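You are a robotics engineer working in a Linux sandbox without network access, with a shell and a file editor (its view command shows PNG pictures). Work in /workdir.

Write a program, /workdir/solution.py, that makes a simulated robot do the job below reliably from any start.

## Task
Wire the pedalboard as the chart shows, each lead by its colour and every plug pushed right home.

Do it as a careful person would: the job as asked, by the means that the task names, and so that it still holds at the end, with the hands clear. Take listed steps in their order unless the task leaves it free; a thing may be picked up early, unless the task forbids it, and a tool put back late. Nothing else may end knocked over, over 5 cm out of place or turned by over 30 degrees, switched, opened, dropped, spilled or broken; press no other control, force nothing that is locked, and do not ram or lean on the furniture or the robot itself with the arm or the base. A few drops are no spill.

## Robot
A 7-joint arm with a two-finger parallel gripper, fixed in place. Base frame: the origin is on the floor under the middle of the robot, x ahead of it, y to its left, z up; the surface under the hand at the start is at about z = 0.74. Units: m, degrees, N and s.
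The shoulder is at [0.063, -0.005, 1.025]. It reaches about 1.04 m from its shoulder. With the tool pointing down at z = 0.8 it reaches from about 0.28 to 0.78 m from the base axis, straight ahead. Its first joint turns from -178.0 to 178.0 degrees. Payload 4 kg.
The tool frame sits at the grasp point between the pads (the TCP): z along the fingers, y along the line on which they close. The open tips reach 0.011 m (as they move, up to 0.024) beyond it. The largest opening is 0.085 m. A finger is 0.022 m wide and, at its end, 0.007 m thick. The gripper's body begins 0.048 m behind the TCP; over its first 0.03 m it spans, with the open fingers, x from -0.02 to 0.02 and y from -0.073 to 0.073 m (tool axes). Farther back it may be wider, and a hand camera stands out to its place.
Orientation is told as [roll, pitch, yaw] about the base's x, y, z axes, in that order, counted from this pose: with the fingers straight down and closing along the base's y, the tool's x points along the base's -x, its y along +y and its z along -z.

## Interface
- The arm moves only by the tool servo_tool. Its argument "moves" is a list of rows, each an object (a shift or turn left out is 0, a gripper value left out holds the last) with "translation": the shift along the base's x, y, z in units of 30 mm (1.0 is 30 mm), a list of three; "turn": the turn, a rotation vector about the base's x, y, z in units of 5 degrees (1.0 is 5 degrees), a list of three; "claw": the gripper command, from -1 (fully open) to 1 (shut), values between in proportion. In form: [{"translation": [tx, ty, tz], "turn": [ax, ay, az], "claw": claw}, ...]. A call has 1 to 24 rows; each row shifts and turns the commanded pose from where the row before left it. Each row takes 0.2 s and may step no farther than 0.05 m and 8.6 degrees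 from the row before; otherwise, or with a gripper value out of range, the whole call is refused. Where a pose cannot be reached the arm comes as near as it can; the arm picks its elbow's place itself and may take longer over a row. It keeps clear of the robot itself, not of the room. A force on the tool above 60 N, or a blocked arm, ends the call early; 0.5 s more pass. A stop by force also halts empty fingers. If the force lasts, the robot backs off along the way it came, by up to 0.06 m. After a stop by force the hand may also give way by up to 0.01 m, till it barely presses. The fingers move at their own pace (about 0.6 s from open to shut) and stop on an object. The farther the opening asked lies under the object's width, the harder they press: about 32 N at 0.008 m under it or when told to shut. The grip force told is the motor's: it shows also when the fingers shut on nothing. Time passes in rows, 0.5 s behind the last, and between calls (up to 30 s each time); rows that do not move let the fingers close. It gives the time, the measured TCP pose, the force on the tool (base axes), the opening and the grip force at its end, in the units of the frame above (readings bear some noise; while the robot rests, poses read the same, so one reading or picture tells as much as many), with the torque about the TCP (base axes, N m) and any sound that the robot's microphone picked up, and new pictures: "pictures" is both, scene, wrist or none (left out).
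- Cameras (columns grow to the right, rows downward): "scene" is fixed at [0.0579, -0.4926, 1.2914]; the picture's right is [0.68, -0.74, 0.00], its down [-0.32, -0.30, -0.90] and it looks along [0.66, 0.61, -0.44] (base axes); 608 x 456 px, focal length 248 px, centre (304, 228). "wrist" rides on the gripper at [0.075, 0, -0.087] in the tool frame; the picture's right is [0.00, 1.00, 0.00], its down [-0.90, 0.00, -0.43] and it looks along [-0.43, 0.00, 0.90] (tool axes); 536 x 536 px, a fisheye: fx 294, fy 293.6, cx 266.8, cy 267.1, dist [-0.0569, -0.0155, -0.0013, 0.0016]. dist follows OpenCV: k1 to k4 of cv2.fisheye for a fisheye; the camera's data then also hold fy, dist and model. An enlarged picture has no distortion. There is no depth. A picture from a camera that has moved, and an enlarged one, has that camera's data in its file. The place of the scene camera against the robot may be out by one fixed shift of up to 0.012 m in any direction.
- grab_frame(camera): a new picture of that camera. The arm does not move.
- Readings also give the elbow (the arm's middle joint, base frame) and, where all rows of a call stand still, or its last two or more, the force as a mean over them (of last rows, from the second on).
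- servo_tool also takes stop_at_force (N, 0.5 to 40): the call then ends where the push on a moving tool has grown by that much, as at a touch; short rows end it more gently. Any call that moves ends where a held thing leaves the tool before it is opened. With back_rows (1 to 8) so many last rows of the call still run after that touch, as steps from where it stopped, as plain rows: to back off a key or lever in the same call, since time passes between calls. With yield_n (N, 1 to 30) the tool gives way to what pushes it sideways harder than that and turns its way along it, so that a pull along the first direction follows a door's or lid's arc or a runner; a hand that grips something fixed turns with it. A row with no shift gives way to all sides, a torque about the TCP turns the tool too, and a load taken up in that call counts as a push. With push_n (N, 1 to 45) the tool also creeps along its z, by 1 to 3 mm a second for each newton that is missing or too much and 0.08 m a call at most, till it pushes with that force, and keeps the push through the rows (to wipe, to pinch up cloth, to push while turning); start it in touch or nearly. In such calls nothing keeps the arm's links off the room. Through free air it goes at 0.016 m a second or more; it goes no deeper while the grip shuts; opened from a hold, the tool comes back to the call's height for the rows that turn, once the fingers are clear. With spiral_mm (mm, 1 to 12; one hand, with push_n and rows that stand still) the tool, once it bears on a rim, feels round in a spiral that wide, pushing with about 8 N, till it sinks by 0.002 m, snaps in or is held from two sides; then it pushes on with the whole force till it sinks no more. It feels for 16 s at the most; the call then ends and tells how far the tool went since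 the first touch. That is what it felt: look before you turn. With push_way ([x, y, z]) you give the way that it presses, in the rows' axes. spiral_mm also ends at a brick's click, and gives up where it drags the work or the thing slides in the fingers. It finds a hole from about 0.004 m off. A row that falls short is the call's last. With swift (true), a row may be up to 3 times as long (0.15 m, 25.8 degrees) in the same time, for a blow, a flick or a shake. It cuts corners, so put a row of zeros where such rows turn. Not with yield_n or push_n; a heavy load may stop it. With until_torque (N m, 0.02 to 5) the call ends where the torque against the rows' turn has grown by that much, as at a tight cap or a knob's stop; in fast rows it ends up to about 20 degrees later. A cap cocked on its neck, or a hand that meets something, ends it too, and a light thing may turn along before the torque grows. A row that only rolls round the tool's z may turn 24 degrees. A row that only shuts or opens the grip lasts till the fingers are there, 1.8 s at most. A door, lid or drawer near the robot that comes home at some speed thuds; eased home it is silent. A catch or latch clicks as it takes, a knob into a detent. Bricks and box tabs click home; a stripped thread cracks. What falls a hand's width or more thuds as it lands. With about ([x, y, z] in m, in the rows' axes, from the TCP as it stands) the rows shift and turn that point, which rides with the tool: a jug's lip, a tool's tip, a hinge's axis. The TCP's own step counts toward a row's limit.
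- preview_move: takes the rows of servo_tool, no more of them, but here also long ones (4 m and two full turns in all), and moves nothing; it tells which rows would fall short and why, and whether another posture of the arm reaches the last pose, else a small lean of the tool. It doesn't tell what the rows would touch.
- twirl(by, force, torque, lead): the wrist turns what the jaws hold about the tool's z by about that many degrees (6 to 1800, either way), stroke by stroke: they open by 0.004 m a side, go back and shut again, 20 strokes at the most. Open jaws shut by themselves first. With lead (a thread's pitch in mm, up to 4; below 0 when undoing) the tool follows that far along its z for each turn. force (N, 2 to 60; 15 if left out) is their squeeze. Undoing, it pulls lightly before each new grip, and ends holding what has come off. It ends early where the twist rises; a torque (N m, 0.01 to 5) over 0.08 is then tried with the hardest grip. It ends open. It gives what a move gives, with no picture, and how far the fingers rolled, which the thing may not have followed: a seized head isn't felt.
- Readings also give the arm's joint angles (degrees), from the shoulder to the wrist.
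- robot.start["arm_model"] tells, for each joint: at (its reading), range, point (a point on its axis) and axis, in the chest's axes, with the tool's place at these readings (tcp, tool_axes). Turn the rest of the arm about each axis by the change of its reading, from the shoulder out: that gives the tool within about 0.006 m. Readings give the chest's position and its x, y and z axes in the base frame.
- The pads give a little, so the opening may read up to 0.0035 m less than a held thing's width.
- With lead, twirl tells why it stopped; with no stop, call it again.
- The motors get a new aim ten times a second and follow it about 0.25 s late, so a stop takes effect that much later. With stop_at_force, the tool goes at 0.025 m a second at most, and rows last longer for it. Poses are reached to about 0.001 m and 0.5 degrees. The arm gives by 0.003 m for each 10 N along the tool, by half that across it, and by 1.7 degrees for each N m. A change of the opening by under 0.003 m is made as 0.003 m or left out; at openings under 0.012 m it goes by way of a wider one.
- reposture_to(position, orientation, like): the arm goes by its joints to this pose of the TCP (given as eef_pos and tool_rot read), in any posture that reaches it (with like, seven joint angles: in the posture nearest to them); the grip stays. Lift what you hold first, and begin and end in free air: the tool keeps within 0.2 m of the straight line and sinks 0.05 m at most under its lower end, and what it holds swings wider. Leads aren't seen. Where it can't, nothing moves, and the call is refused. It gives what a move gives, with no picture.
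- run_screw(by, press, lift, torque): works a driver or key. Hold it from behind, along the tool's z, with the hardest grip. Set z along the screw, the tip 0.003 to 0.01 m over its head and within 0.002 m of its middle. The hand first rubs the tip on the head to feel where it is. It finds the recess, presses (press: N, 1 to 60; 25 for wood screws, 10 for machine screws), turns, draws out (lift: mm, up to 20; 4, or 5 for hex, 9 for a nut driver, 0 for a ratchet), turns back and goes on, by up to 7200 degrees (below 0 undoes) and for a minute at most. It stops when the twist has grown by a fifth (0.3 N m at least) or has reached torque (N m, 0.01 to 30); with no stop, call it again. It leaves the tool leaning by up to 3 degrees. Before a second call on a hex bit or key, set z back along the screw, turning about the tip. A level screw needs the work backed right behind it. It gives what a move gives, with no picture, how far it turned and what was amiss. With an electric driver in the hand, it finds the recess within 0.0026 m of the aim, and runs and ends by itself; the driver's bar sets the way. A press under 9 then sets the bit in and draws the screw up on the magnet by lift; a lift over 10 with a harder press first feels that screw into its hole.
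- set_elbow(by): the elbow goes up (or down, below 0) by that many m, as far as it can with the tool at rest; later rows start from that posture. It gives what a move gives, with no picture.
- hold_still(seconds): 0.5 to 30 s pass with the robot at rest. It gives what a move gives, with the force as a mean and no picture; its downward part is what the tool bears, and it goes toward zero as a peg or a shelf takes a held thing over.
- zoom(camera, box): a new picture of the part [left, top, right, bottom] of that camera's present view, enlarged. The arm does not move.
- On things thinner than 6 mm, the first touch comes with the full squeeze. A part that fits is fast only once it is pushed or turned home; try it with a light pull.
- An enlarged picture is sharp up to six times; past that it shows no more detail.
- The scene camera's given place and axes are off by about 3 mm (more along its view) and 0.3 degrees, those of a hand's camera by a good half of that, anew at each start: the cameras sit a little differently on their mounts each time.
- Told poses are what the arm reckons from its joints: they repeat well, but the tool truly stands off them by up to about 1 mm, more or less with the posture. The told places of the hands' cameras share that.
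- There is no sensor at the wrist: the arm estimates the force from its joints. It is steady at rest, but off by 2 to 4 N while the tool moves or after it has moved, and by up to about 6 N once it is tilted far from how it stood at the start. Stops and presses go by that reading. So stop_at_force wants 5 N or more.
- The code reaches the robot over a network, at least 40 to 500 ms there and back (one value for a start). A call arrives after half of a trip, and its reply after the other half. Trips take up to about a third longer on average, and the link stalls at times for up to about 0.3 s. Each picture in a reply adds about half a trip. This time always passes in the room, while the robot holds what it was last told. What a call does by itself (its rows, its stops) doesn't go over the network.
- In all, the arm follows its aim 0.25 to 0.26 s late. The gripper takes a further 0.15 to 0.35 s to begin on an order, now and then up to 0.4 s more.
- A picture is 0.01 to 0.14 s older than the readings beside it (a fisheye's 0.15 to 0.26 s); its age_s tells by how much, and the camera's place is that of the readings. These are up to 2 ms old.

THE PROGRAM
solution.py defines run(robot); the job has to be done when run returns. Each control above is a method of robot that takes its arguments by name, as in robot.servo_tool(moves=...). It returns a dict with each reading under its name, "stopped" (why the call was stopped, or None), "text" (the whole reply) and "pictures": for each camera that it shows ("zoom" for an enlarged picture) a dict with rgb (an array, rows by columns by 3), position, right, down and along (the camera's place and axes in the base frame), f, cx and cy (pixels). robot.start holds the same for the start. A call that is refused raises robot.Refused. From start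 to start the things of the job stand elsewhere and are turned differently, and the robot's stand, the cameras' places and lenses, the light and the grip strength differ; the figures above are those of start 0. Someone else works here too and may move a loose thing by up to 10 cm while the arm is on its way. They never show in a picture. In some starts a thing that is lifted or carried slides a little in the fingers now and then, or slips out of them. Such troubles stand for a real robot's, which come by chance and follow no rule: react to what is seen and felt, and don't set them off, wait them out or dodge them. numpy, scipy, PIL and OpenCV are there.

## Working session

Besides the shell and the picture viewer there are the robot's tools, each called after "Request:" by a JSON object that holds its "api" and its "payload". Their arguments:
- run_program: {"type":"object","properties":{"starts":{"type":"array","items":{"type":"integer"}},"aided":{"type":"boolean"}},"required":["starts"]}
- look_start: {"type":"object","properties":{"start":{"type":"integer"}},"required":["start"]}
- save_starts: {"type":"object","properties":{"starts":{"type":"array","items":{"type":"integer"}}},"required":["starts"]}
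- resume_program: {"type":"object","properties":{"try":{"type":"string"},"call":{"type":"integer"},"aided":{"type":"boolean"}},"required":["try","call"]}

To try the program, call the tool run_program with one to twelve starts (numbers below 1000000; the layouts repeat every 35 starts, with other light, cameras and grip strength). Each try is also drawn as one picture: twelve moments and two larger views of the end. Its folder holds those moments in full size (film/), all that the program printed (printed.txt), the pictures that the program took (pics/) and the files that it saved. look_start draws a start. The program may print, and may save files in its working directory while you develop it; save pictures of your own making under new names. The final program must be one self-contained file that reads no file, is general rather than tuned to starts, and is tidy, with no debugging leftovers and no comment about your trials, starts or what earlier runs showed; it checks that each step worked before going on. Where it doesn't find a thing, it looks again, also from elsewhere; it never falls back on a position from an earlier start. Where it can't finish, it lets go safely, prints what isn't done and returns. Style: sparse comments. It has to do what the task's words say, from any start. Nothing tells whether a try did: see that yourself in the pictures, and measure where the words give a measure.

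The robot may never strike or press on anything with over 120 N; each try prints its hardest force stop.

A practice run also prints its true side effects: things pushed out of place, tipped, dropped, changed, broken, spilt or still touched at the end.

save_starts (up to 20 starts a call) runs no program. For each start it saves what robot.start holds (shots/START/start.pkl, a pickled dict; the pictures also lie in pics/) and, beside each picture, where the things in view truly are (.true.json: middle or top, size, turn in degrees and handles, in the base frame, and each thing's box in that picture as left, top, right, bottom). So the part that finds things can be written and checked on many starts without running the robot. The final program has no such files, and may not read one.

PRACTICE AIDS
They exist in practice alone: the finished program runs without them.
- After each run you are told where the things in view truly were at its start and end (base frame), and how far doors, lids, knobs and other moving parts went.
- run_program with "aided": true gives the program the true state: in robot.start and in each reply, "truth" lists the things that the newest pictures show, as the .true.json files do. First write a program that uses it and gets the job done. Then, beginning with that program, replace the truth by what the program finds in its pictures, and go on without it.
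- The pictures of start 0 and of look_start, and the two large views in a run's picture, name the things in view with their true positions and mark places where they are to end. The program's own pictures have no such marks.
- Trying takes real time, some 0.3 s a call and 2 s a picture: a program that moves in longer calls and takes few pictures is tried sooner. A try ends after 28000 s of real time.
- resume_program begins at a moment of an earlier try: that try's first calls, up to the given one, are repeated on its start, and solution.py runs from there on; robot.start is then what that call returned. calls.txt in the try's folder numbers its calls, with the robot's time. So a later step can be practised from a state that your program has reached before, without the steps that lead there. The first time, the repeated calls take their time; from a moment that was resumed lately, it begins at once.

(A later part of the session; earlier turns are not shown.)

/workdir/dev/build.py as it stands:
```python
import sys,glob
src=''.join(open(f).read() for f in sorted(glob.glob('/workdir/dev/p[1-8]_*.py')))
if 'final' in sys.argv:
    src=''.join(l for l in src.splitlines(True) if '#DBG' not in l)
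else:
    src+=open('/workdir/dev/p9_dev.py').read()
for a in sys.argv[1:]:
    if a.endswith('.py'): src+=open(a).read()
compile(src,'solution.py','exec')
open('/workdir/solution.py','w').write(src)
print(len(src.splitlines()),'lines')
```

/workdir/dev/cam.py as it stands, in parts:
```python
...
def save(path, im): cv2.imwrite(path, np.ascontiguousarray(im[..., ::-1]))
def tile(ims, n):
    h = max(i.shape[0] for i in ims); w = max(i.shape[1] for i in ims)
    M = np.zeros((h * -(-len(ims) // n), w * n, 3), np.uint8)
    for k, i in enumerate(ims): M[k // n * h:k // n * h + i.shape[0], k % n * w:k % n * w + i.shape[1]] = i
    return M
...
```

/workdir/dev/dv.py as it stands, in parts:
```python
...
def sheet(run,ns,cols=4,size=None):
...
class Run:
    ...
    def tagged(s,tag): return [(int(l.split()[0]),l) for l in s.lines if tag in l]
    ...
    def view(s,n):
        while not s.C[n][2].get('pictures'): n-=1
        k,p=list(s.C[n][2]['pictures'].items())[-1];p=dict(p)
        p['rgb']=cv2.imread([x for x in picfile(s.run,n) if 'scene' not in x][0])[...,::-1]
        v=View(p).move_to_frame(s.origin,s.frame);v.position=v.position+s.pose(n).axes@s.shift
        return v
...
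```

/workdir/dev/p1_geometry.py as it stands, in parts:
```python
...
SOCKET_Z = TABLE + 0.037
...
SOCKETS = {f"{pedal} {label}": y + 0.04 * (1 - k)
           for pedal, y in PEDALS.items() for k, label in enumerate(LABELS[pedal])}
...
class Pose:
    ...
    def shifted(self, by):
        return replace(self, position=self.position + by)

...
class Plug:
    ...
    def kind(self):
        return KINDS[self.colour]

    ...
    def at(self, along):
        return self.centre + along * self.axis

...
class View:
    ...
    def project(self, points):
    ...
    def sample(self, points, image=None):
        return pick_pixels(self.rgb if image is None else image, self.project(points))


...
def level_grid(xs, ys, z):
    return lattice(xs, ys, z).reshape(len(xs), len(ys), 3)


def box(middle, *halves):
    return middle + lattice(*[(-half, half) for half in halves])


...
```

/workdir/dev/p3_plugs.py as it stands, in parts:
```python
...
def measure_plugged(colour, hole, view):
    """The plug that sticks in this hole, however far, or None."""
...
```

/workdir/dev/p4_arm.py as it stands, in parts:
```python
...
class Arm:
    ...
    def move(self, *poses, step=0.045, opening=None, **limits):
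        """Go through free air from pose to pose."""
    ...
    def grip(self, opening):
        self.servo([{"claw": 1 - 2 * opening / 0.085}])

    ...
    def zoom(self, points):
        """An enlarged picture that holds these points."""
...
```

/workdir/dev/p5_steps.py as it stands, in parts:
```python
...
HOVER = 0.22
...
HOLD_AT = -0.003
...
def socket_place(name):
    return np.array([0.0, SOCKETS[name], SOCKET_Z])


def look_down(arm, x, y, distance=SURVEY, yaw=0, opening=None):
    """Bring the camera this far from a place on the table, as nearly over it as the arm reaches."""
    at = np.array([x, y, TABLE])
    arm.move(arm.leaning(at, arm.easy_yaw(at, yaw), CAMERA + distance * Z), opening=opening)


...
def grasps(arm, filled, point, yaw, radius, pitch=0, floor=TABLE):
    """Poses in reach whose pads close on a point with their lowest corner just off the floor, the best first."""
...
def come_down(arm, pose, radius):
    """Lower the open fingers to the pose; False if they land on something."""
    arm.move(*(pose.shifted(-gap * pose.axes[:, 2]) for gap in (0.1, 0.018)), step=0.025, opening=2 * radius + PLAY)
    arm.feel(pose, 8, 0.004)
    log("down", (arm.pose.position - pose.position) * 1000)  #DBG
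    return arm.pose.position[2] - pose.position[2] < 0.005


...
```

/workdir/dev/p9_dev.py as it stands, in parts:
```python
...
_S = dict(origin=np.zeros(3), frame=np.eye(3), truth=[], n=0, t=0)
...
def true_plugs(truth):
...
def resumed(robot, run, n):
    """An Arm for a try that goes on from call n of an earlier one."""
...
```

```bash
cd /workdir/dev; ls ../runs/014_start44; grep -v "      \." ../runs/014_start44/log.txt | grep -n "seat\|black\|pressed" | cut -c1-150; python3 -c "
from dv import *
R=Run('014_start44')
ns=[n for n,l in R.tagged('seat ')]
print(ns)
sheet('014_start44',ns[:6],3,400)
"
```

```text
calls.txt
film
film.png
frame.pkl
log.pkl
log.txt
pics
printed.txt
solution.py
3: 12   23.6   survey black [-74.8 172.2 745.5] yaw -20.0 pitch 0.0 score 0.93 
4: 12   23.6   survey black [-94.8 111.6 745.5] yaw -20.0 pitch 0.0 score 0.86 
5: 12   23.6 STEP black POWER 12V
6: 14   26.5 hover black [-95.2 113.7 745.4] yaw -19.3 pitch 0.0 score 0.92 1 
10: 20   55.5 expect black [ -53.8 -110.6  776.8] yaw -0.2 pitch 0.1 score 0.00 
11: 20   55.5 in hand black [ -53.3 -110.8  777.3] yaw -0.2 pitch -1.2 score 0.74 
14: 22   62.6 pressed [ 1.22  0.22 -3.44] heard: snap
15: 26   67.6   survey black [-81.3  76.7 745.5] yaw 55.0 pitch 0.0 score 0.96 
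16: 26   67.6 STEP black DELAY 12V
17: 28   71.2 hover black [-79.7  77.4 745.5] yaw 54.4 pitch -0.0 score 1.00 0 
21: 34  101.0 expect black [ -53.8 -209.7  776.8] yaw -0.1 pitch -0.0 score 0.00 
22: 34  101.0 in hand black [ -54.1 -210.   777.3] yaw 0.0 pitch -1.7 score 0.71 
25: 36  108.0 pressed [-0.17 -0.23 -0.23] heard: snap
37: 50  152.7 pressed [ 0.87  0.01 -2.71] heard: snap
48: 64  194.9 pressed [ 1.41 -0.52 -3.67] heard: snap
63: 80  233.7 pressed [ 0.7  -0.38 -3.41] heard: snap
85:111  307.9 pressed [ 0.35 -0.09 -0.38] heard: snap
108:140  381.8 pressed [ 0.32 -0.18 -1.64] heard: snap
119:154  442.9 pressed [ 0.74 -0.14 -3.78] heard: snap
131:168  486.9 pressed [ 2.07 -0.3  -4.54] heard: snap
152:197  564.1 pressed [ 1.64 -0.2  -5.72] heard: snap
153:201  568.3 seat DELAY 12V 0.32 1.0
154:203  569.7 seat DELAY IN -1.93 0.69
155:205  571.3 seat POWER 12V 0.4 0.92
156:207  572.7 seat POWER 9V -0.2 1.0
157:209  574.3 seat POWER 18V 0.04 1.0
158:211  575.8 seat CHORUS OUT -0.44 0.97
159:213  577.2 seat CHORUS 9V -0.29 1.0
160:215  578.6 seat CHORUS IN -0.42 1.0
161:217  580.3 seat DRIVE OUT -2.07 0.64
162:219  581.9 seat DRIVE 18V -0.47 0.72
[201, 203, 205, 207, 209, 211, 213, 215, 217, 219]
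```

View /workdir/pics/a.png

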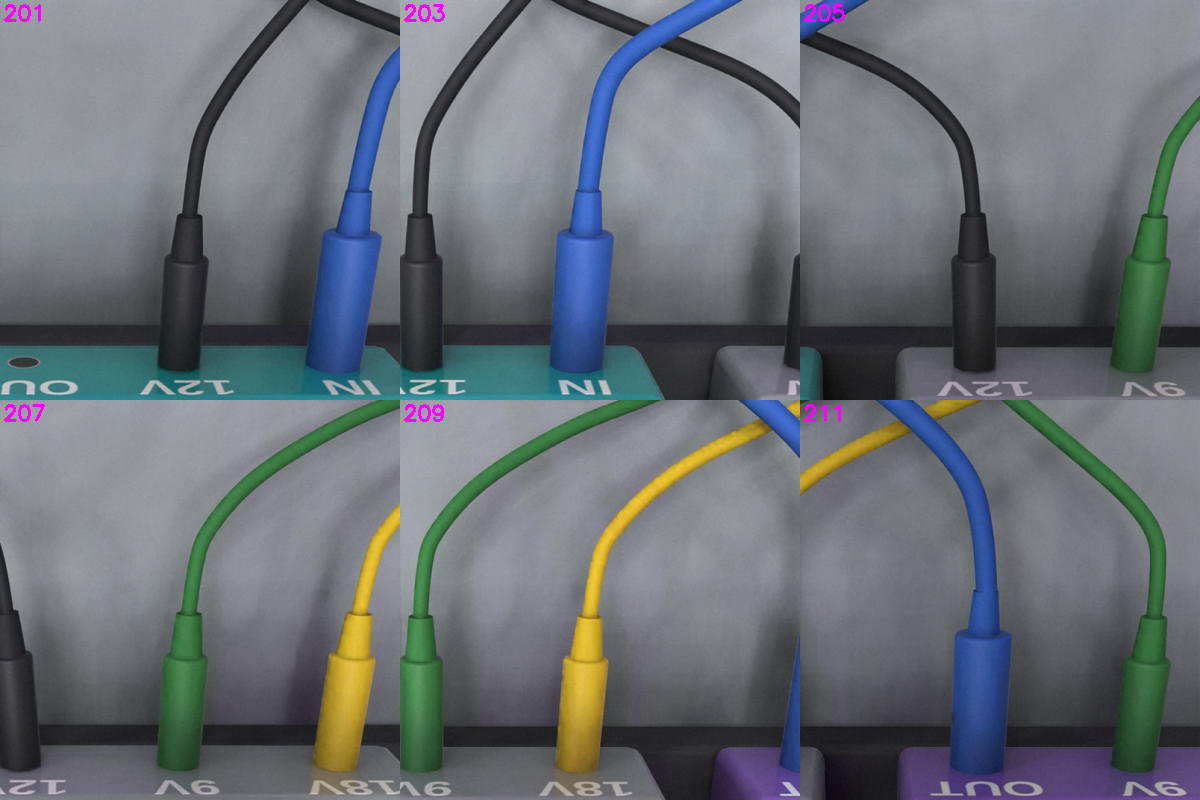

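```bash
cd /workdir/dev; sed -n 14,34p ../runs/014_start44/log.txt | cut -c1-200; python3 -c "
from dv import *
R=Run('014_start44')
ims=[]
for n,c in enumerate(R.C):
    if n>22 and c[2].get('pictures'):
        v=R.view(n)
        hole=np.array([0,SOCKETS['POWER 12V'],SOCKET_Z])
        px=v.project(np.array([hole-0.06*X,hole+0.005*X]))
        if (px>10).all() and (px<v.rgb.shape[0]-10).all() and v.position[0]<-0.01:
            g=level_grid(np.arange(0.01,-0.07,-0.0004),np.arange(hole[1]+0.03,hole[1]-0.03,-0.0004),SOCKET_Z)
            im=v.sample(g).copy()
            p=measure_plugged('black',hole,v)
            print(n,p and (np.round((p.at(p.kind.half)-hole)*1000,1),round(p.yaw,1),round(p.score,2)))
            cv2.line(im,(75,0),(75,200),(255,0,0),1)
            cv2.putText(im,str(n),(3,20),0,0.6,(255,0,255),2);ims.append(im)
save('/workdir/pics/a.png',tile(ims[:24],8))
"
```

```text
 14   26.5 grasp 0 6
 15   29.8       . servo 10  [-102.   116.3  784.2] [-0.2, -6.0, 25.6] F [-0.6 -0.8  1.2] w 0.0196 j [-26, -145, -46, -70] e 1.3 
 16   31.4       . servo 5 8 [-99.8 115.5 766.2] [-0.2, -6.0, 25.5] F [-0.5 -1.1  1.1] w 0.0196 j [-25, -144, -44, -71] e 1.29 
 16   31.4 down [ 0.35  0.11 -0.11]
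 17   32.7       . servo 1  [-100.   115.6  766.2] [-0.2, -6.0, 25.6] F [-0.4 -1.   1.3] w 0.0109 j [-25, -144, -44, -71] e 1.29 
 18   51.4       . servo 24 15 [-62.9 -87.5 830.2] [0.3, -6.0, 42.7] F [ 0.4 -1.1 -1.1] w 0.0109 j [-35, -145, -49, -29] e 1.32 
 19   55.5       . servo 7 15 [ -58.7 -110.7  797.6] [0.2, -6.1, 44.8] F [-0.2 -0.2  1.6] w 0.0109 j [-34, -143, -45, -26] e 1.3 
 20   55.5 expect black [ -53.8 -110.6  776.8] yaw -0.2 pitch 0.1 score 0.00 
 20   55.5 in hand black [ -53.3 -110.8  777.3] yaw -0.2 pitch -1.2 score 0.74 
 20   55.5 hole [array([0.25, 0.97, 0.  ])]
 20   55.5 room 5.91 5.98
 21   57.6       . servo 4  [ -32.4 -109.3  797.5] [0.2, -6.1, 44.8] F [-1.5 -0.8 -0.4] w 0.0109 j [-34, -143, -49, -24] e 1.28 
 22   62.6       . servo 4  [ -14.  -108.7  799.1] [-0.1, 3.7, 45.1] F [-1.3  0.7 -2.4] w 0.0109 j [-35, -147, -68, -18] e 1.24 ['the tool went since the first touch: [0.0086, 0.0088, 0.0011]', 'heard
 22   62.6 pressed [ 1.22  0.22 -3.44] heard: snap
 23   63.9       . servo 1  [ -14.  -108.7  799.2] [-0.1, 3.7, 45.1] F [-1.5  0.4 -1.4] w 0.0196 j [-35, -147, -68, -18] e 1.24 
 24   65.4       . servo 4  [ -10.6 -108.7  850. ] [-0.1, 3.7, 45.1] F [-1.1 -0.4 -1.2] w 0.0196 j [-37, -148, -74, -16] e 1.26 
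 25   67.6       . servo 7  [-75.1 110.5 969.9] [0.1, 0.0, 44.9] F [-0.6 -1.   0.5] w 0.0196 j [-39, -153, -80, -37] e 1.33 
 26   67.6   survey black [-81.3  76.7 745.5] yaw 55.0 pitch 0.0 score 0.96 
 26   67.6 STEP black DELAY 12V
 27   71.2       . servo 9  [-37.7 137.6 872.4] [0.1, 0.0, 100.1] F [-0.1 -1.4  0.6] w 0.0196 j [-48, -139, -76, 10] e 1.25 
 28   71.2 hover black [-79.7  77.4 745.5] yaw 54.4 pitch -0.0 score 1.00 0 
26 (array([ 0.2, -2.6, -0. ]), np.float64(-0.0), np.float64(0.75))
40 (array([-0.6, -1.3, -0. ]), np.float64(-1.1), np.float64(0.72))
54 (array([-1.4, -1.2, -0. ]), np.float64(4.2), np.float64(0.58))
68 (array([-1.5, -1.3, -0. ]), np.float64(3.9), np.float64(0.56))
70 (array([ 0. , -3.3, -0. ]), np.float64(3.9), np.float64(0.81))
84 None
88 (array([ 0.2, -3.2, -0. ]), np.float64(4.5), np.float64(0.75))
99 (array([-0.2, -2.7, -0. ]), np.float64(2.4), np.float64(0.75))
115 (array([-2. , -1.9, -0. ]), np.float64(2.7), np.float64(0.81))
119 (array([-2.5, -2.3, -0. ]), np.float64(2.2), np.float64(0.64))
130 (array([-2. , -1.9, -0. ]), np.float64(4.3), np.float64(0.72))
144 (array([-2.4, -1.7, -0. ]), np.float64(4.1), np.float64(0.69))
158 None
172 (array([-0.1, -4. , -0. ]), np.float64(4.4), np.float64(0.75))
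176 None
187 (array([ 0.1, -2.2, -0. ]), np.float64(2.7), np.float64(0.75))
205 (array([-0.4, -0.1, -0. ]), np.float64(4.1), np.float64(0.92))
207 (array([ 0.5, -0.6,  0. ]), np.float64(3.3), np.float64(0.53))
221 (array([-1.6, -1.4, -0. ]), np.float64(4.0), np.float64(0.75))
```

View /workdir/pics/a.png

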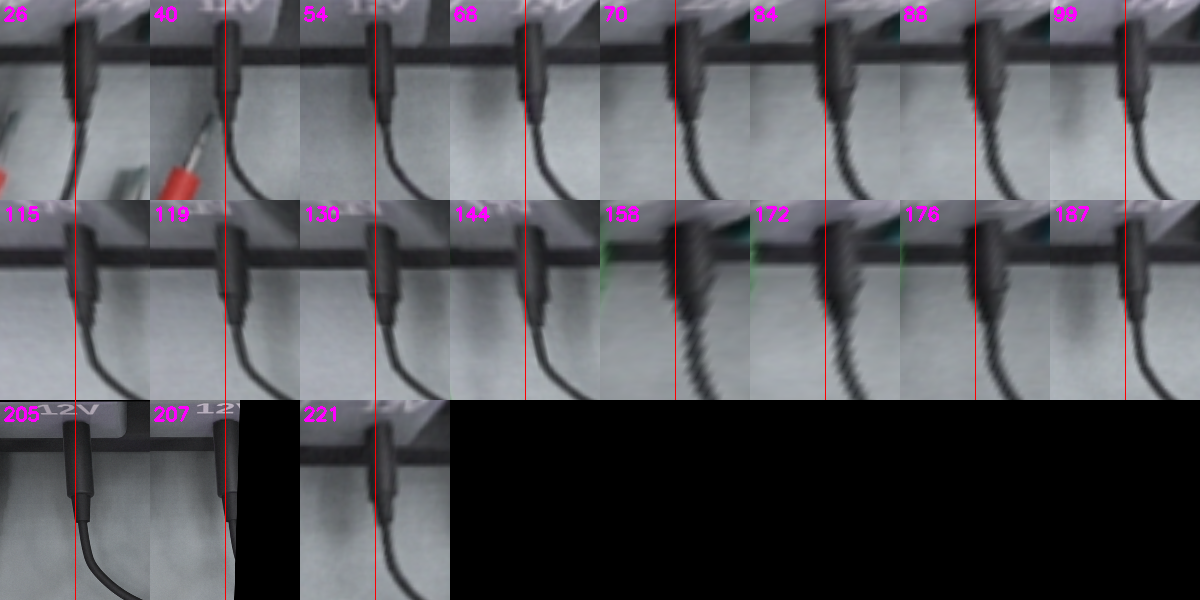

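```bash
cd /workdir/dev; awk '$1>=36 && $1<=54' ../runs/014_start44/log.txt | cut -c1-230; python3 -c "
from dv import *
R=Run('014_start44')
for n in range(36,55):
    t=R.C[n][2].get('text','')
    print(n,[l for l in t.split('\n') if 'heard' in l or 'stop' in l])
sheet('014_start44',[40,42,48,54],4,400)
"
```

```text
 36  108.0       . servo 4  [ -16.7 -209.4  801. ] [0.7, 0.2, 44.9] F [-1.  -0.1  0.2] w 0.0109 j [-37, -145, -64, -9] e 1.24 ['the tool went since the first touch: [0.0072, 0.0065, 0.0012]', 'heard: snap', 'stopped in row 4: it s
 36  108.0 pressed [-0.17 -0.23 -0.23] heard: snap
 37  109.1       . servo 1  [ -16.7 -209.3  801.1] [0.7, 0.3, 44.9] F [-0.2  0.4  0.9] w 0.0201 j [-37, -145, -64, -9] e 1.24 
 38  110.6       . servo 4  [ -16.2 -209.7  850.1] [0.7, 0.2, 44.9] F [-1.3 -1.2  0.5] w 0.0201 j [-39, -146, -70, -8] e 1.26 
 39  112.4       . servo 5  [-74.8 -93.8 969.9] [-0.1, 0.1, 45.2] F [ 0.1 -0.6 -0.8] w 0.0201 j [-44, -152, -77, -19] e 1.35 
 40  112.4   survey red [-65.8 -87.2 747. ] yaw -25.0 pitch 0.0 score 0.92 
 40  112.4   survey red [ -89.4 -145.7  747. ] yaw -25.0 pitch 0.0 score 0.91 
 40  112.4 STEP red CHORUS IN
 41  114.6       . servo 5  [   2.2 -119.2  872.2] [-0.1, 0.3, 20.2] F [-0.8 -2.1 -1.9] w 0.0228 j [-34, -151, -72, -39] e 1.27 
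 42  114.6 hover red [-65.1 -86.  746.9] yaw -24.0 pitch 0.0 score 1.00 0 
 42  114.6 cover 0.0
 42  114.6 grasp 0 6
 43  117.9       . servo 10  [-71.  -82.4 783.7] [-0.1, -5.9, 20.9] F [-0.1 -0.2  0.1] w 0.0228 j [-28, -143, -43, -55] e 1.3 
 44  119.5       . servo 5 8 [-69.9 -84.  765.8] [-0.1, -5.9, 20.9] F [-0.2 -0.4 -0.5] w 0.0228 j [-27, -142, -41, -56] e 1.29 
 44  119.5 down [-0.13 -0.04 -0.51]
 45  120.8       . servo 1  [-69.8 -84.3 765.5] [-0.1, -5.9, 20.9] F [-0.5 -0.4 -0.7] w 0.0136 j [-27, -142, -41, -56] e 1.29 
 46  139.2       . servo 24 15 [-88.1 109.8 828.9] [-0.1, -5.8, 45.2] F [-2.  -0.4 -0.9] w 0.0136 j [-37, -141, -53, -50] e 1.3 
 47  142.3       . servo 6 15 [-87.9 109.6 795.5] [-0.1, -5.8, 45.2] F [-0.8 -1.1 -0.9] w 0.0136 j [-34, -140, -48, -51] e 1.29 
 48  142.3 expect red [-82.8 109.6 776.6] yaw 0.1 pitch -0.1 score 0.00 
 48  142.3 in hand red [-82.3 109.2 776.3] yaw 0.1 pitch 2.5 score 1.00 
 48  142.3 hole [array([0.85, 0.92, 0.  ])]
 48  142.3 room 9.16 5.88
 49  144.7       . servo 5  [-54.7 111.4 793.6] [-0.1, -5.8, 45.2] F [-1.5 -0.8 -1.2] w 0.0136 j [-34, -141, -52, -48] e 1.27 
 50  152.7       . servo 4  [-19.2 111.1 795.9] [-0.2, -0.9, 45.4] F [-1.3 -0.6  0.3] w 0.0136 j [-36, -144, -65, -39] e 1.23 ['the tool went since the first touch: [0.0152, 0.015, 0.0016]', 'heard: snap', 'stopped in row 4: it sa
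 50  152.7 pressed [ 0.87  0.01 -2.71] heard: snap
 51  153.9       . servo 1  [-19.1 111.2 796. ] [-0.2, -0.9, 45.4] F [-1.1 -0.4  0.6] w 0.0224 j [-36, -144, -65, -39] e 1.23 
 52  155.4       . servo 4  [-20.2 111.2 849.6] [-0.2, -0.9, 45.4] F [-1.2  0.1 -1.9] w 0.0224 j [-38, -145, -71, -38] e 1.25 
 53  157.5       . servo 7  [ -74.6 -110.1  970.2] [0.0, 0.0, 45.0] F [-2.  -1.  -1.3] w 0.0224 j [-44, -152, -77, -18] e 1.35 
 54  157.5   survey red [-109.5  -27.6  747. ] yaw -60.0 pitch 0.0 score 0.91 
 54  157.5 STEP red DRIVE OUT
36 ['heard: snap', 'stopped in row 4: it sank and bears again, or is held from two sides; the commanded pose is now the measured one']
37 []
38 []
39 []
40 []
41 []
42 []
43 []
44 []
45 []
46 []
47 []
48 []
49 []
50 ['heard: snap', 'stopped in row 4: it sank and bears again, or is held from two sides; the commanded pose is now the measured one']
51 []
52 []
53 []
54 []
```

```bash
cd /workdir/dev; cat > x_pull.py <<'EOF'


def run(robot):
    arm = resumed(robot, "014_start44", 54)
    hole = socket_place("POWER 12V")
    look_down(arm, -0.08, hole[1] - 0.03, HOVER + 0.03)
    view = arm.zoom(box(hole - 0.035 * X, 0.045, 0.02, 0))
    plug = measure_plugged("black", hole, view)
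    for p in true_plugs(_S["truth"]):
        print(p.colour, np.round(p.centre * 1000, 2), round(p.yaw, 2), round(p.pitch, 2))
    print([t for t in _S["truth"] if "black" in t["name"]])
    print(plug)
    pose = next(grasps(arm, set(), plug.at(HOLD_AT), 0, plug.kind.radius, 12, SOCKET_Z - 0.009))
    come_down(arm, pose, plug.kind.radius)
    arm.grip(0)
    print(arm.reply["text"])
    for k in range(8):
        arm.move(arm.command.shifted(-0.001 * X))
        print(k, np.round(arm.pose.position * 1000, 1), np.round(np.array(arm.reply["force"]) @ arm.frame, 1), arm.heard)
EOF
python3 build.py x_pull.py
```

```text
1332 lines
```

Request:
{"api": "resume_program", "payload": {"try": "014_start44", "call": 54, "aided": true}}

```text
start 44: the program ran to its end; ended at 174 s after 13 calls; force stops 0; side effects: pb black plug1 is still touched; picture: runs/015_start44/film.png
truly, at the start (base frame, m): red patch lead middle [0.373, 0.329, 0.745]; red jack plug middle [0.45, 0.393, 0.747], turned -69.0 degrees; red jack plug middle [0.474, 0.335, 0.747], turned -68.0 degrees; blue patch lead middle [0.053, 0.607, 0.743]; blue jack plug middle [0.138, 0.684, 0.747], turned -64.0 degrees; blue jack plug middle [0.166, 0.626, 0.747], turned -64.0 degrees; yellow power lead middle [0.294, 0.337, 0.743]; yellow power plug middle [0.342, 0.443, 0.745], turned -38.0 degrees; yellow power plug middle [0.354, 0.415, 0.747], turned -8.0 degrees; green power lead middle [0.575, 0.201, 0.743]; green power plug middle [0.64, 0.274, 0.745], turned -61.0 degrees; green power plug middle [0.672, 0.218, 0.745], turned -61.0 degrees; black power lead middle [0.186, 0.499, 0.743]; black power plug middle [0.25, 0.567, 0.745], turned -64.0 degrees; black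 power plug middle [0.278, 0.509, 0.745], turned -64.0 degrees
truly, at the end (base frame, m): red patch lead middle [0.28, 0.463, 0.758]; red jack plug middle [0.343, 0.569, 0.777], turned -45.0 degrees; red jack plug middle [0.379, 0.397, 0.747], turned -106.0 degrees; blue patch lead middle [0.053, 0.607, 0.743]; blue jack plug middle [0.138, 0.684, 0.747], turned -64.0 degrees; blue jack plug middle [0.166, 0.626, 0.747], turned -64.0 degrees; yellow power lead middle [0.245, 0.428, 0.748]; yellow power plug middle [0.337, 0.457, 0.746], turned -83.0 degrees; green power lead middle [0.575, 0.201, 0.743]; green power plug middle [0.64, 0.274, 0.745], turned -61.0 degrees; green power plug middle [0.672, 0.218, 0.745], turned -61.0 degrees; black power lead middle [0.483, 0.315, 0.763]; black power plug middle [0.564, 0.338, 0.778], turned -45.0 degrees; black power plug middle [0.488, 0.403, 0.777], turned -45.0 degrees; wiring chart middle [0.566, 0.694, 0.873], turned -42.0 degrees; boxed pickup middle [0.758, 0.122, 0.75], turned 41.0 degrees
red [-16.29 111.09 777.  ] -0.04 0
red [-107.41  -27.17  746.65] -61.04 2
blue [-79.21 340.67 747.  ] -19.04 0
blue [-100.47  279.88  747.  ] -19.04 0
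yellow [-89.79  36.2  746.  ] -38.04 0
yellow [-96.06 150.05 750.  ] 51.96 21
green [  -5.2  -307.52  745.  ] -16.04 0
green [ -22.22 -369.74  745.  ] -16.04 0
black [ -13.61 -208.52  778.  ] -0.04 3
black [ -14.24 -110.23  777.  ] 3.96 1
[{'name': 'black power lead', 'centre': [0.486, 0.317, 0.762], 'corners': [[0.454, 0.286, 0.752], [0.465, 0.278, 0.744], [0.548, 0.322, 0.779], [0.479, 0.39, 0.777]], 'top_z': 0.779}, {'name': 'black power plug', 'centre': [0.564, 0.338, 0.778], 'size': [0.011, 0.011, 0.048], 'yaw': -45.0, 'tilt': 87, 'foot_top_z': [0.771, 0.785]}, {'name': 'black power plug', 'centre': [0.494, 0.407, 0.777], 'size': [0.011, 0.011, 0.048], 'yaw': -41.0, 'tilt': 89, 'foot_top_z': [0.771, 0.783]}]
Plug(colour='black', centre=array([-0.01, -0.11,  0.78]), yaw=np.float64(4.328048464134542), pitch=np.float64(-5.162185953220966e-07), score=np.float64(0.8888888888888888))
time: 164.9
eef_pos: [0.4884, 0.4025, 0.7949]
tool_rot: [0.1, -12.1, 45.4]
force: [-3.0, 0.5, 0.0]
mean force: [-2.3, -0.02, -0.01]
ft_torque: [0.26, -0.2, 0.07]
grip_width: 0.0109
grasp_force: 25.3
joint angles: [20.2, 53.2, -40.6, 88.4, -131.4, -43.3, -34.1]
elbow: [0.3759, 0.1091, 1.2798]
joints allow a turn about the tool's z of: [170.0, -220.0]
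chest position: [-0.0001, 0.0002, 1.0249]
chest axes: [[1.0, 0.0, 0.0], [0.0, 1.0, 0.0], [0.0, 0.0, 1.0]]
0 [ -21.4 -109.5  794.9] [-1.6  2.5 -0.1] 
1 [ -21.4 -109.5  794.8] [0.5 2.8 0. ] 
2 [ -21.5 -109.5  794.8] [ 2.2  3.  -0.1] 
3 [ -21.8 -109.5  794.8] [4.5 2.5 0. ] 
4 [ -23.1 -109.1  794.7] [ 4.8  3.1 -0.2] 
5 [ -23.6 -109.1  794.7] [ 5.2  2.5 -0.1] 
6 [ -27.7 -109.4  794.9] [-0.1  4.   0.2] 
7 [ -29.2 -109.2  795.1] [-2.5  3.2  0.8] heard: pop
```

```bash
cd /workdir/dev; awk '$1>=103 && $1<=135' ../runs/014_start37/log.txt | cut -c1-260; python3 -c "
from dv import *
sheet('014_start37',[117,119,121,122,130,195,199,200,215,216,230,244],4,400)
"
```

```text
103  286.0   survey green [ -74.6 -211.   745.5] yaw 30.0 pitch 0.0 score 0.90 
103  286.0   survey green [ -43.4 -267.   745.5] yaw 30.0 pitch 0.0 score 0.88 
103  286.0 STEP green POWER 9V
104  288.6       . servo 6  [  -9.6 -172.8  872.8] [0.0, 0.2, 75.0] F [-0.1  0.3  0.1] w 0.0196 j [-57, -132, -78, 5] e 1.24 
105  288.6 hover green [ -73.3 -211.1  745.5] yaw 28.9 pitch 0.0 score 0.72 32 
105  288.6 cover 1.95
105  288.6 grasp 0 6
106  292.2       . servo 10  [ -79.1 -214.2  783.7] [-0.1, -5.9, 73.8] F [-1.   0.3  0.1] w 0.0196 j [-54, -125, -53, -3] e 1.25 
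107  293.8       . servo 5 8 [ -77.8 -213.4  765.7] [-0.1, -6.0, 73.8] F [-1.3  1.8 -0.6] w 0.0196 j [-53, -123, -51, -4] e 1.24 
107  293.8 down [ 0.06  0.2  -0.61]
108  295.1       . servo 1  [ -77.8 -213.6  765.9] [-0.1, -6.0, 73.8] F [-1.4  1.7 -0.5] w 0.0108 j [-53, -123, -51, -4] e 1.24 
109  311.5       . servo 24 15 [-58.9 -70.  830.2] [-0.1, -5.8, 44.8] F [-0.6  0.4  0. ] w 0.0108 j [-48, -133, -56, -43] e 1.29 
110  314.5       . servo 5 15 [-58.8 -70.1 796.9] [-0.1, -5.8, 44.9] F [-0.8  0.5  1. ] w 0.0108 j [-46, -130, -53, -44] e 1.27 
111  314.5 expect green [-53.8 -70.1 776.7] yaw -0.1 pitch -0.2 score 0.00 
111  314.5 in hand green [-54.  -70.5 776.5] yaw -0.3 pitch -1.8 score 0.94 
111  314.5 hole [array([-0.24, -0.48,  0.  ])]
111  314.5 room 5.38 6.0
112  316.7       . servo 4  [-31.7 -70.1 797.7] [-0.1, -5.7, 44.8] F [-0.9  0.6  1.3] w 0.0108 j [-46, -131, -56, -41] e 1.26 
113  320.6       . servo 4  [-17.6 -70.  799.3] [-0.1, -1.6, 45.2] F [-2.1  1.1  0.9] w 0.0108 j [-47, -134, -64, -36] e 1.23 ['the tool went since the first touch: [0.0058, 0.0056, 0.0013]', 'heard: snap', 'stopped in row 4: it sank and bears again, or is hel
113  320.6 pressed [-0.19  0.08 -0.86] heard: snap
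114  321.8       . servo 1  [-17.1 -69.9 799.2] [-0.1, -1.6, 45.2] F [ 0.1  0.3 -0.3] w 0.0204 j [-47, -134, -64, -36] e 1.23 
115  323.3       . servo 4  [-18.7 -70.1 849.6] [0.0, -1.7, 45.2] F [-0.   1.1 -1.2] w 0.0204 j [-49, -136, -69, -34] e 1.26 
116  325.3       . servo 7  [ -75.2 -267.   969.3] [-0.2, -0.3, 45.4] F [-0.6  0.8  0.3] w 0.0204 j [-55, -142, -81, -12] e 1.32 
117  325.3   survey green [ -46.7 -241.3  745.5] yaw -45.0 pitch 0.0 score 0.88 
117  325.3 STEP green CHORUS 9V
118  328.4       . servo 8  [   7.1 -294.   872.3] [-0.1, 0.1, -0.1] F [-0.5  0.9 -0.1] w 0.0204 j [-41, -144, -77, -49] e 1.25 
119  328.4 hover green [ -44.9 -239.6  745.4] yaw -42.0 pitch 0.0 score 0.97 0 
119  328.4 cover 0.0
119  328.4 no grasp
120  331.3       . servo 8  [ -75.2 -239.5  970.2] [-0.1, -0.2, 45.1] F [-0.5  0.8 -0.2] w 0.0204 j [-56, -142, -81, -15] e 1.32 
122  331.3 pinch costs 37 [419 371 329 287 245 204 186 180 174 168 162 156 166 151 140 132 126 120 114 108 102  96 101 123 127 154 183 213 241 243 256 254 253 211 170 129  88  44  16   4  42  80 125]
122  331.3 TOW green 39 [-145.14 -153.89  765.5 ] -44.99 [28 29 30 31 32 33]
123  336.1       . servo 13  [-144.3 -154.   781. ] [0.2, 0.1, 0.1] F [-1.   0.4  0.6] w 0.0144 j [-36, -141, -44, -76] e 1.31 
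124  337.8       . servo 5 8 [-144.7 -153.9  764.2] [0.1, 0.0, 0.0] F [-0.2 -1.2  2. ] w 0.0144 j [-35, -139, -42, -78] e 1.3 
124  337.8 down [ 0.45 -0.    0.7 ]
125  339.0       . servo 1  [-144.6 -153.5  764. ] [0.1, 0.0, 0.1] F [-0.1  0.1  2.4] w 0.0028 j [-35, -139, -42, -78] e 1.3 
125  339.0 pinched 2.8
125  339.0 place [-101.52 -108.5   765.5 ] -84.99
126  355.5       . servo 24 15 [ -99.8 -123.   835.9] [0.0, 0.0, -39.9] F [-1.1 -0.2 -0.8] w 0.0024 j [-29, -155, -53, -107] e 1.33 ['heard: pop']
127  358.4       . servo 4 15 [-101.2 -108.4  785.8] [0.0, 0.0, -39.9] F [-1.1  0.1  0.8] w 0.0024 j [-26, -152, -46, -110] e 1.31 
128  359.5       . servo 2  [-101.4 -108.4  785.7] [0.0, 0.0, -39.9] F [-1.  -0.   0.9] w 0.0024 j [-26, -152, -46, -110] e 1.31 
129  360.9       . servo 4 8 [-101.6 -108.3  766.8] [0.0, 0.0, -39.9] F [-0.4  1.5  1.1] w 0.0024 j [-25, -151, -44, -111] e 1.3 
130  362.2       . servo 1  [-101.6 -108.3  766.9] [0.0, 0.0, -39.9] F [-0.5  1.5  0.8] w 0.0132 j [-25, -151, -44, -111] e 1.3 
131  364.1       . servo 6  [-101.6 -108.2  849.7] [0.1, 0.0, -39.9] F [-0.6  0.9  0.7] w 0.0132 j [-30, -155, -54, -108] e 1.34 
132  367.5       . servo 14  [ -75.  -138.9  968.5] [0.1, -0.1, 45.0] F [0.3 0.7 1.2] w 0.0132 j [-54, -144, -79, -25] e 1.33 
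133  367.5   survey green [ -87.8 -230.4  745.5] yaw -80.0 pitch 0.0 score 0.90 
133  367.5   survey green [-18.5 -82.9 745.5] yaw 45.0 pitch 0.0 score 0.77 
133  367.5 STEP green CHORUS 9V
134  371.8       . servo 13  [ -74.7 -305.6  872.8] [0.1, 0.1, -35.1] F [-0.5  0.5  0.5] w 0.0204 j [-33, -153, -64, -81] e 1.32 
135  371.8 hover green [ -84.6 -228.5  745.4] yaw -81.1 pitch 0.0 score 1.00 0 
135  371.8 cover 0.0
135  371.8 grasp 0 6
```

View /workdir/pics/a.png

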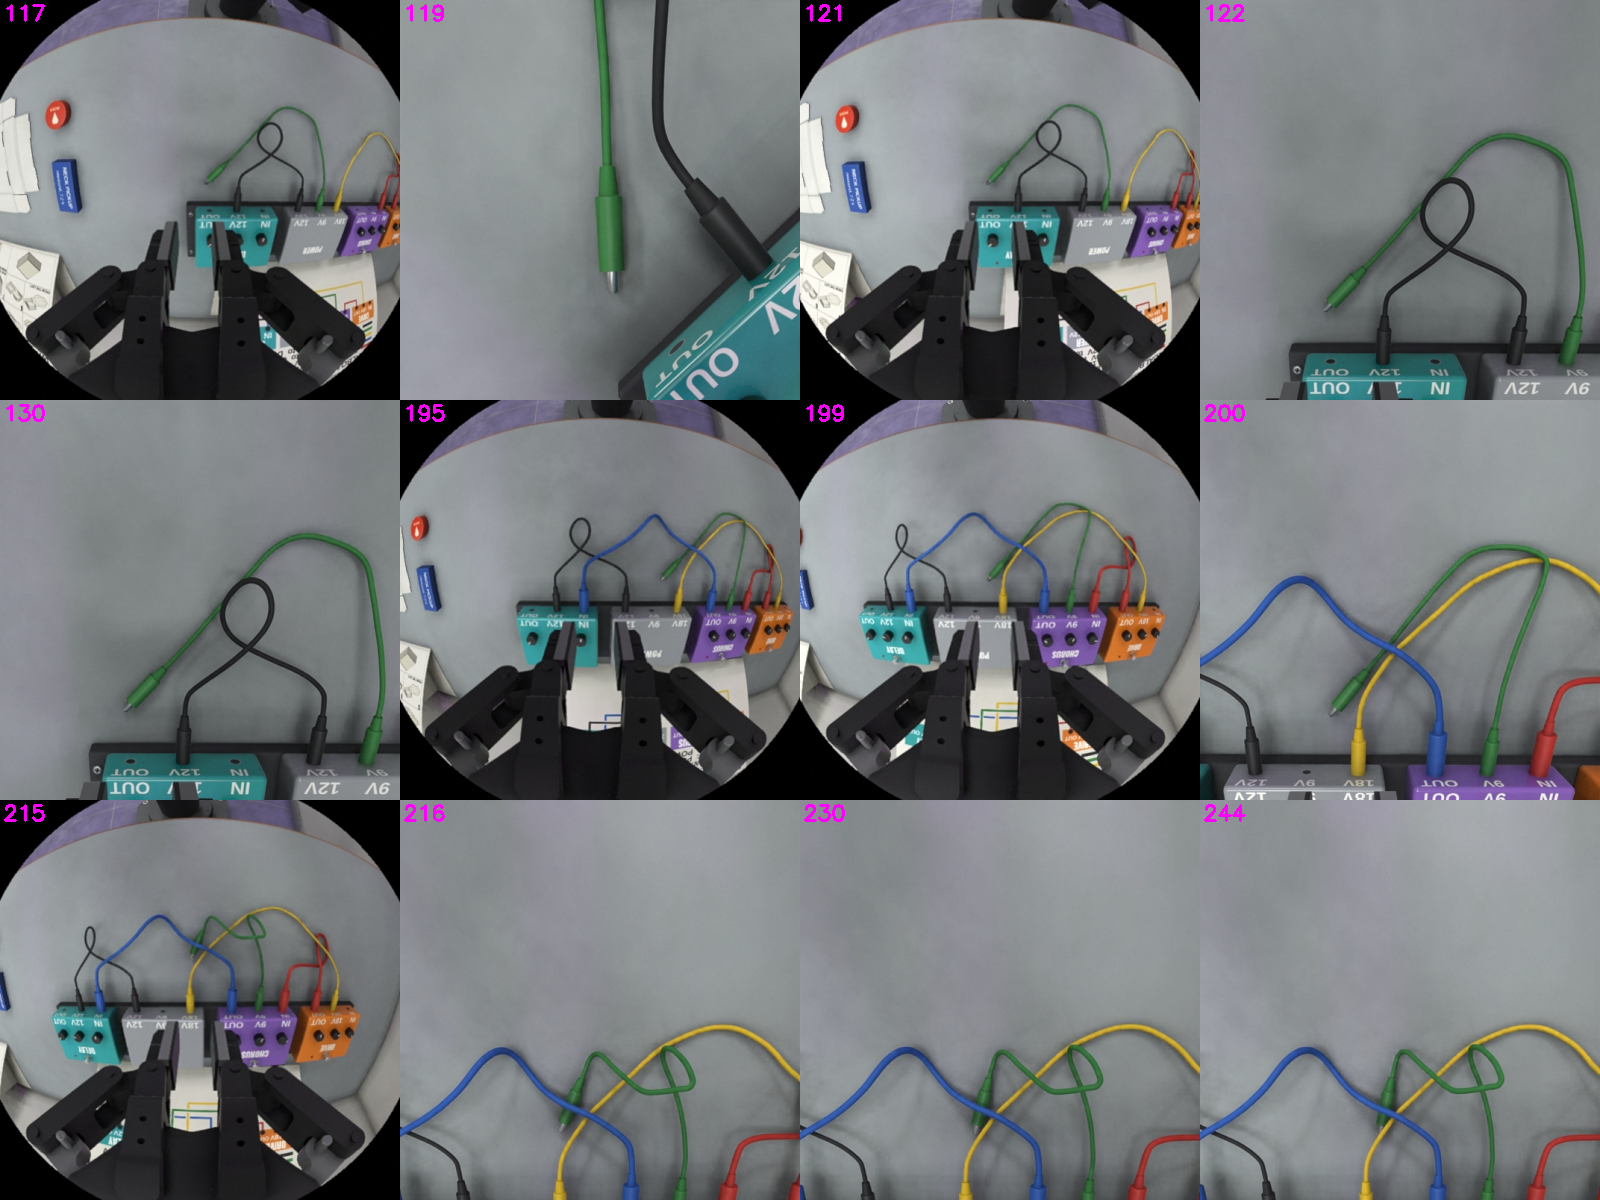

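```bash
cd /workdir/dev; cat sub.py undefined.py; cat t_chart.py | head -60; ls ../shots | wc -l; ls ../shots/0 ../shots/0/pics
```

```text
def sub(f,*pairs):
    f='/workdir/dev/'+f
    s=open(f).read()
    for a,b in pairs:
        assert s.count(a)==1,(f,a,s.count(a))
        s=s.replace(a,b)
    open(f,'w').write(s)
import ast,builtins,symtable
src=open('/workdir/solution.py').read()
top=symtable.symtable(src,'s','exec')
defined={s.get_name() for s in top.get_symbols() if s.is_assigned() or s.is_imported() or s.is_namespace()}|set(dir(builtins))
used=set()
def walk(t):
    for s in t.get_symbols():
        if s.is_global() and s.is_referenced():
            used.add(s.get_name())
            if s.get_name() not in defined: print('undefined',s.get_name(),'in',t.get_name())
    for c in t.get_children(): walk(c)
walk(top)
used|={s.get_name() for s in top.get_symbols() if s.is_referenced()}
print('unused',sorted(defined-set(dir(builtins))-used))
print('long',[i+1 for i,l in enumerate(src.split('\n')) if len(l)>120 and '#DBG' not in l][:30])
import json,pickle
from cam import *
exec(open('p1_geometry.py').read()+open('p2_board.py').read())
ims=[];B={}
for k in range(35):
    S=pickle.load(open(f'../shots/{k}/start.pkl','rb'))
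    V=[View(p) for p in S['pictures'].values()]
    sc,o,yaw=guess_board(V);B[k]=(sc,o,yaw)
    A=turned(Z,yaw)
    t,y=np.meshgrid(np.linspace(0.8,0.1,110),np.linspace(0.24,-0.24,240),indexing='ij')
    P=np.stack([0.137+0.12*t,y,0.74+0.265*t],-1)
    row=[v.move_to_frame(o,A).sample(P) for v in V]
    im=np.ascontiguousarray(np.vstack(row));cv2.putText(im,str(k),(3,20),0,0.7,(255,0,0),2)
    ims.append(im)
pickle.dump(B,open('guess.pkl','wb'))
save('../pics/a.png',tile(ims,7))
35
../shots/0:
pics
start.pkl

../shots/0/pics:
000_scene.json
000_scene.png
000_scene.true.json
000_wrist.json
000_wrist.png
000_wrist.true.json
```

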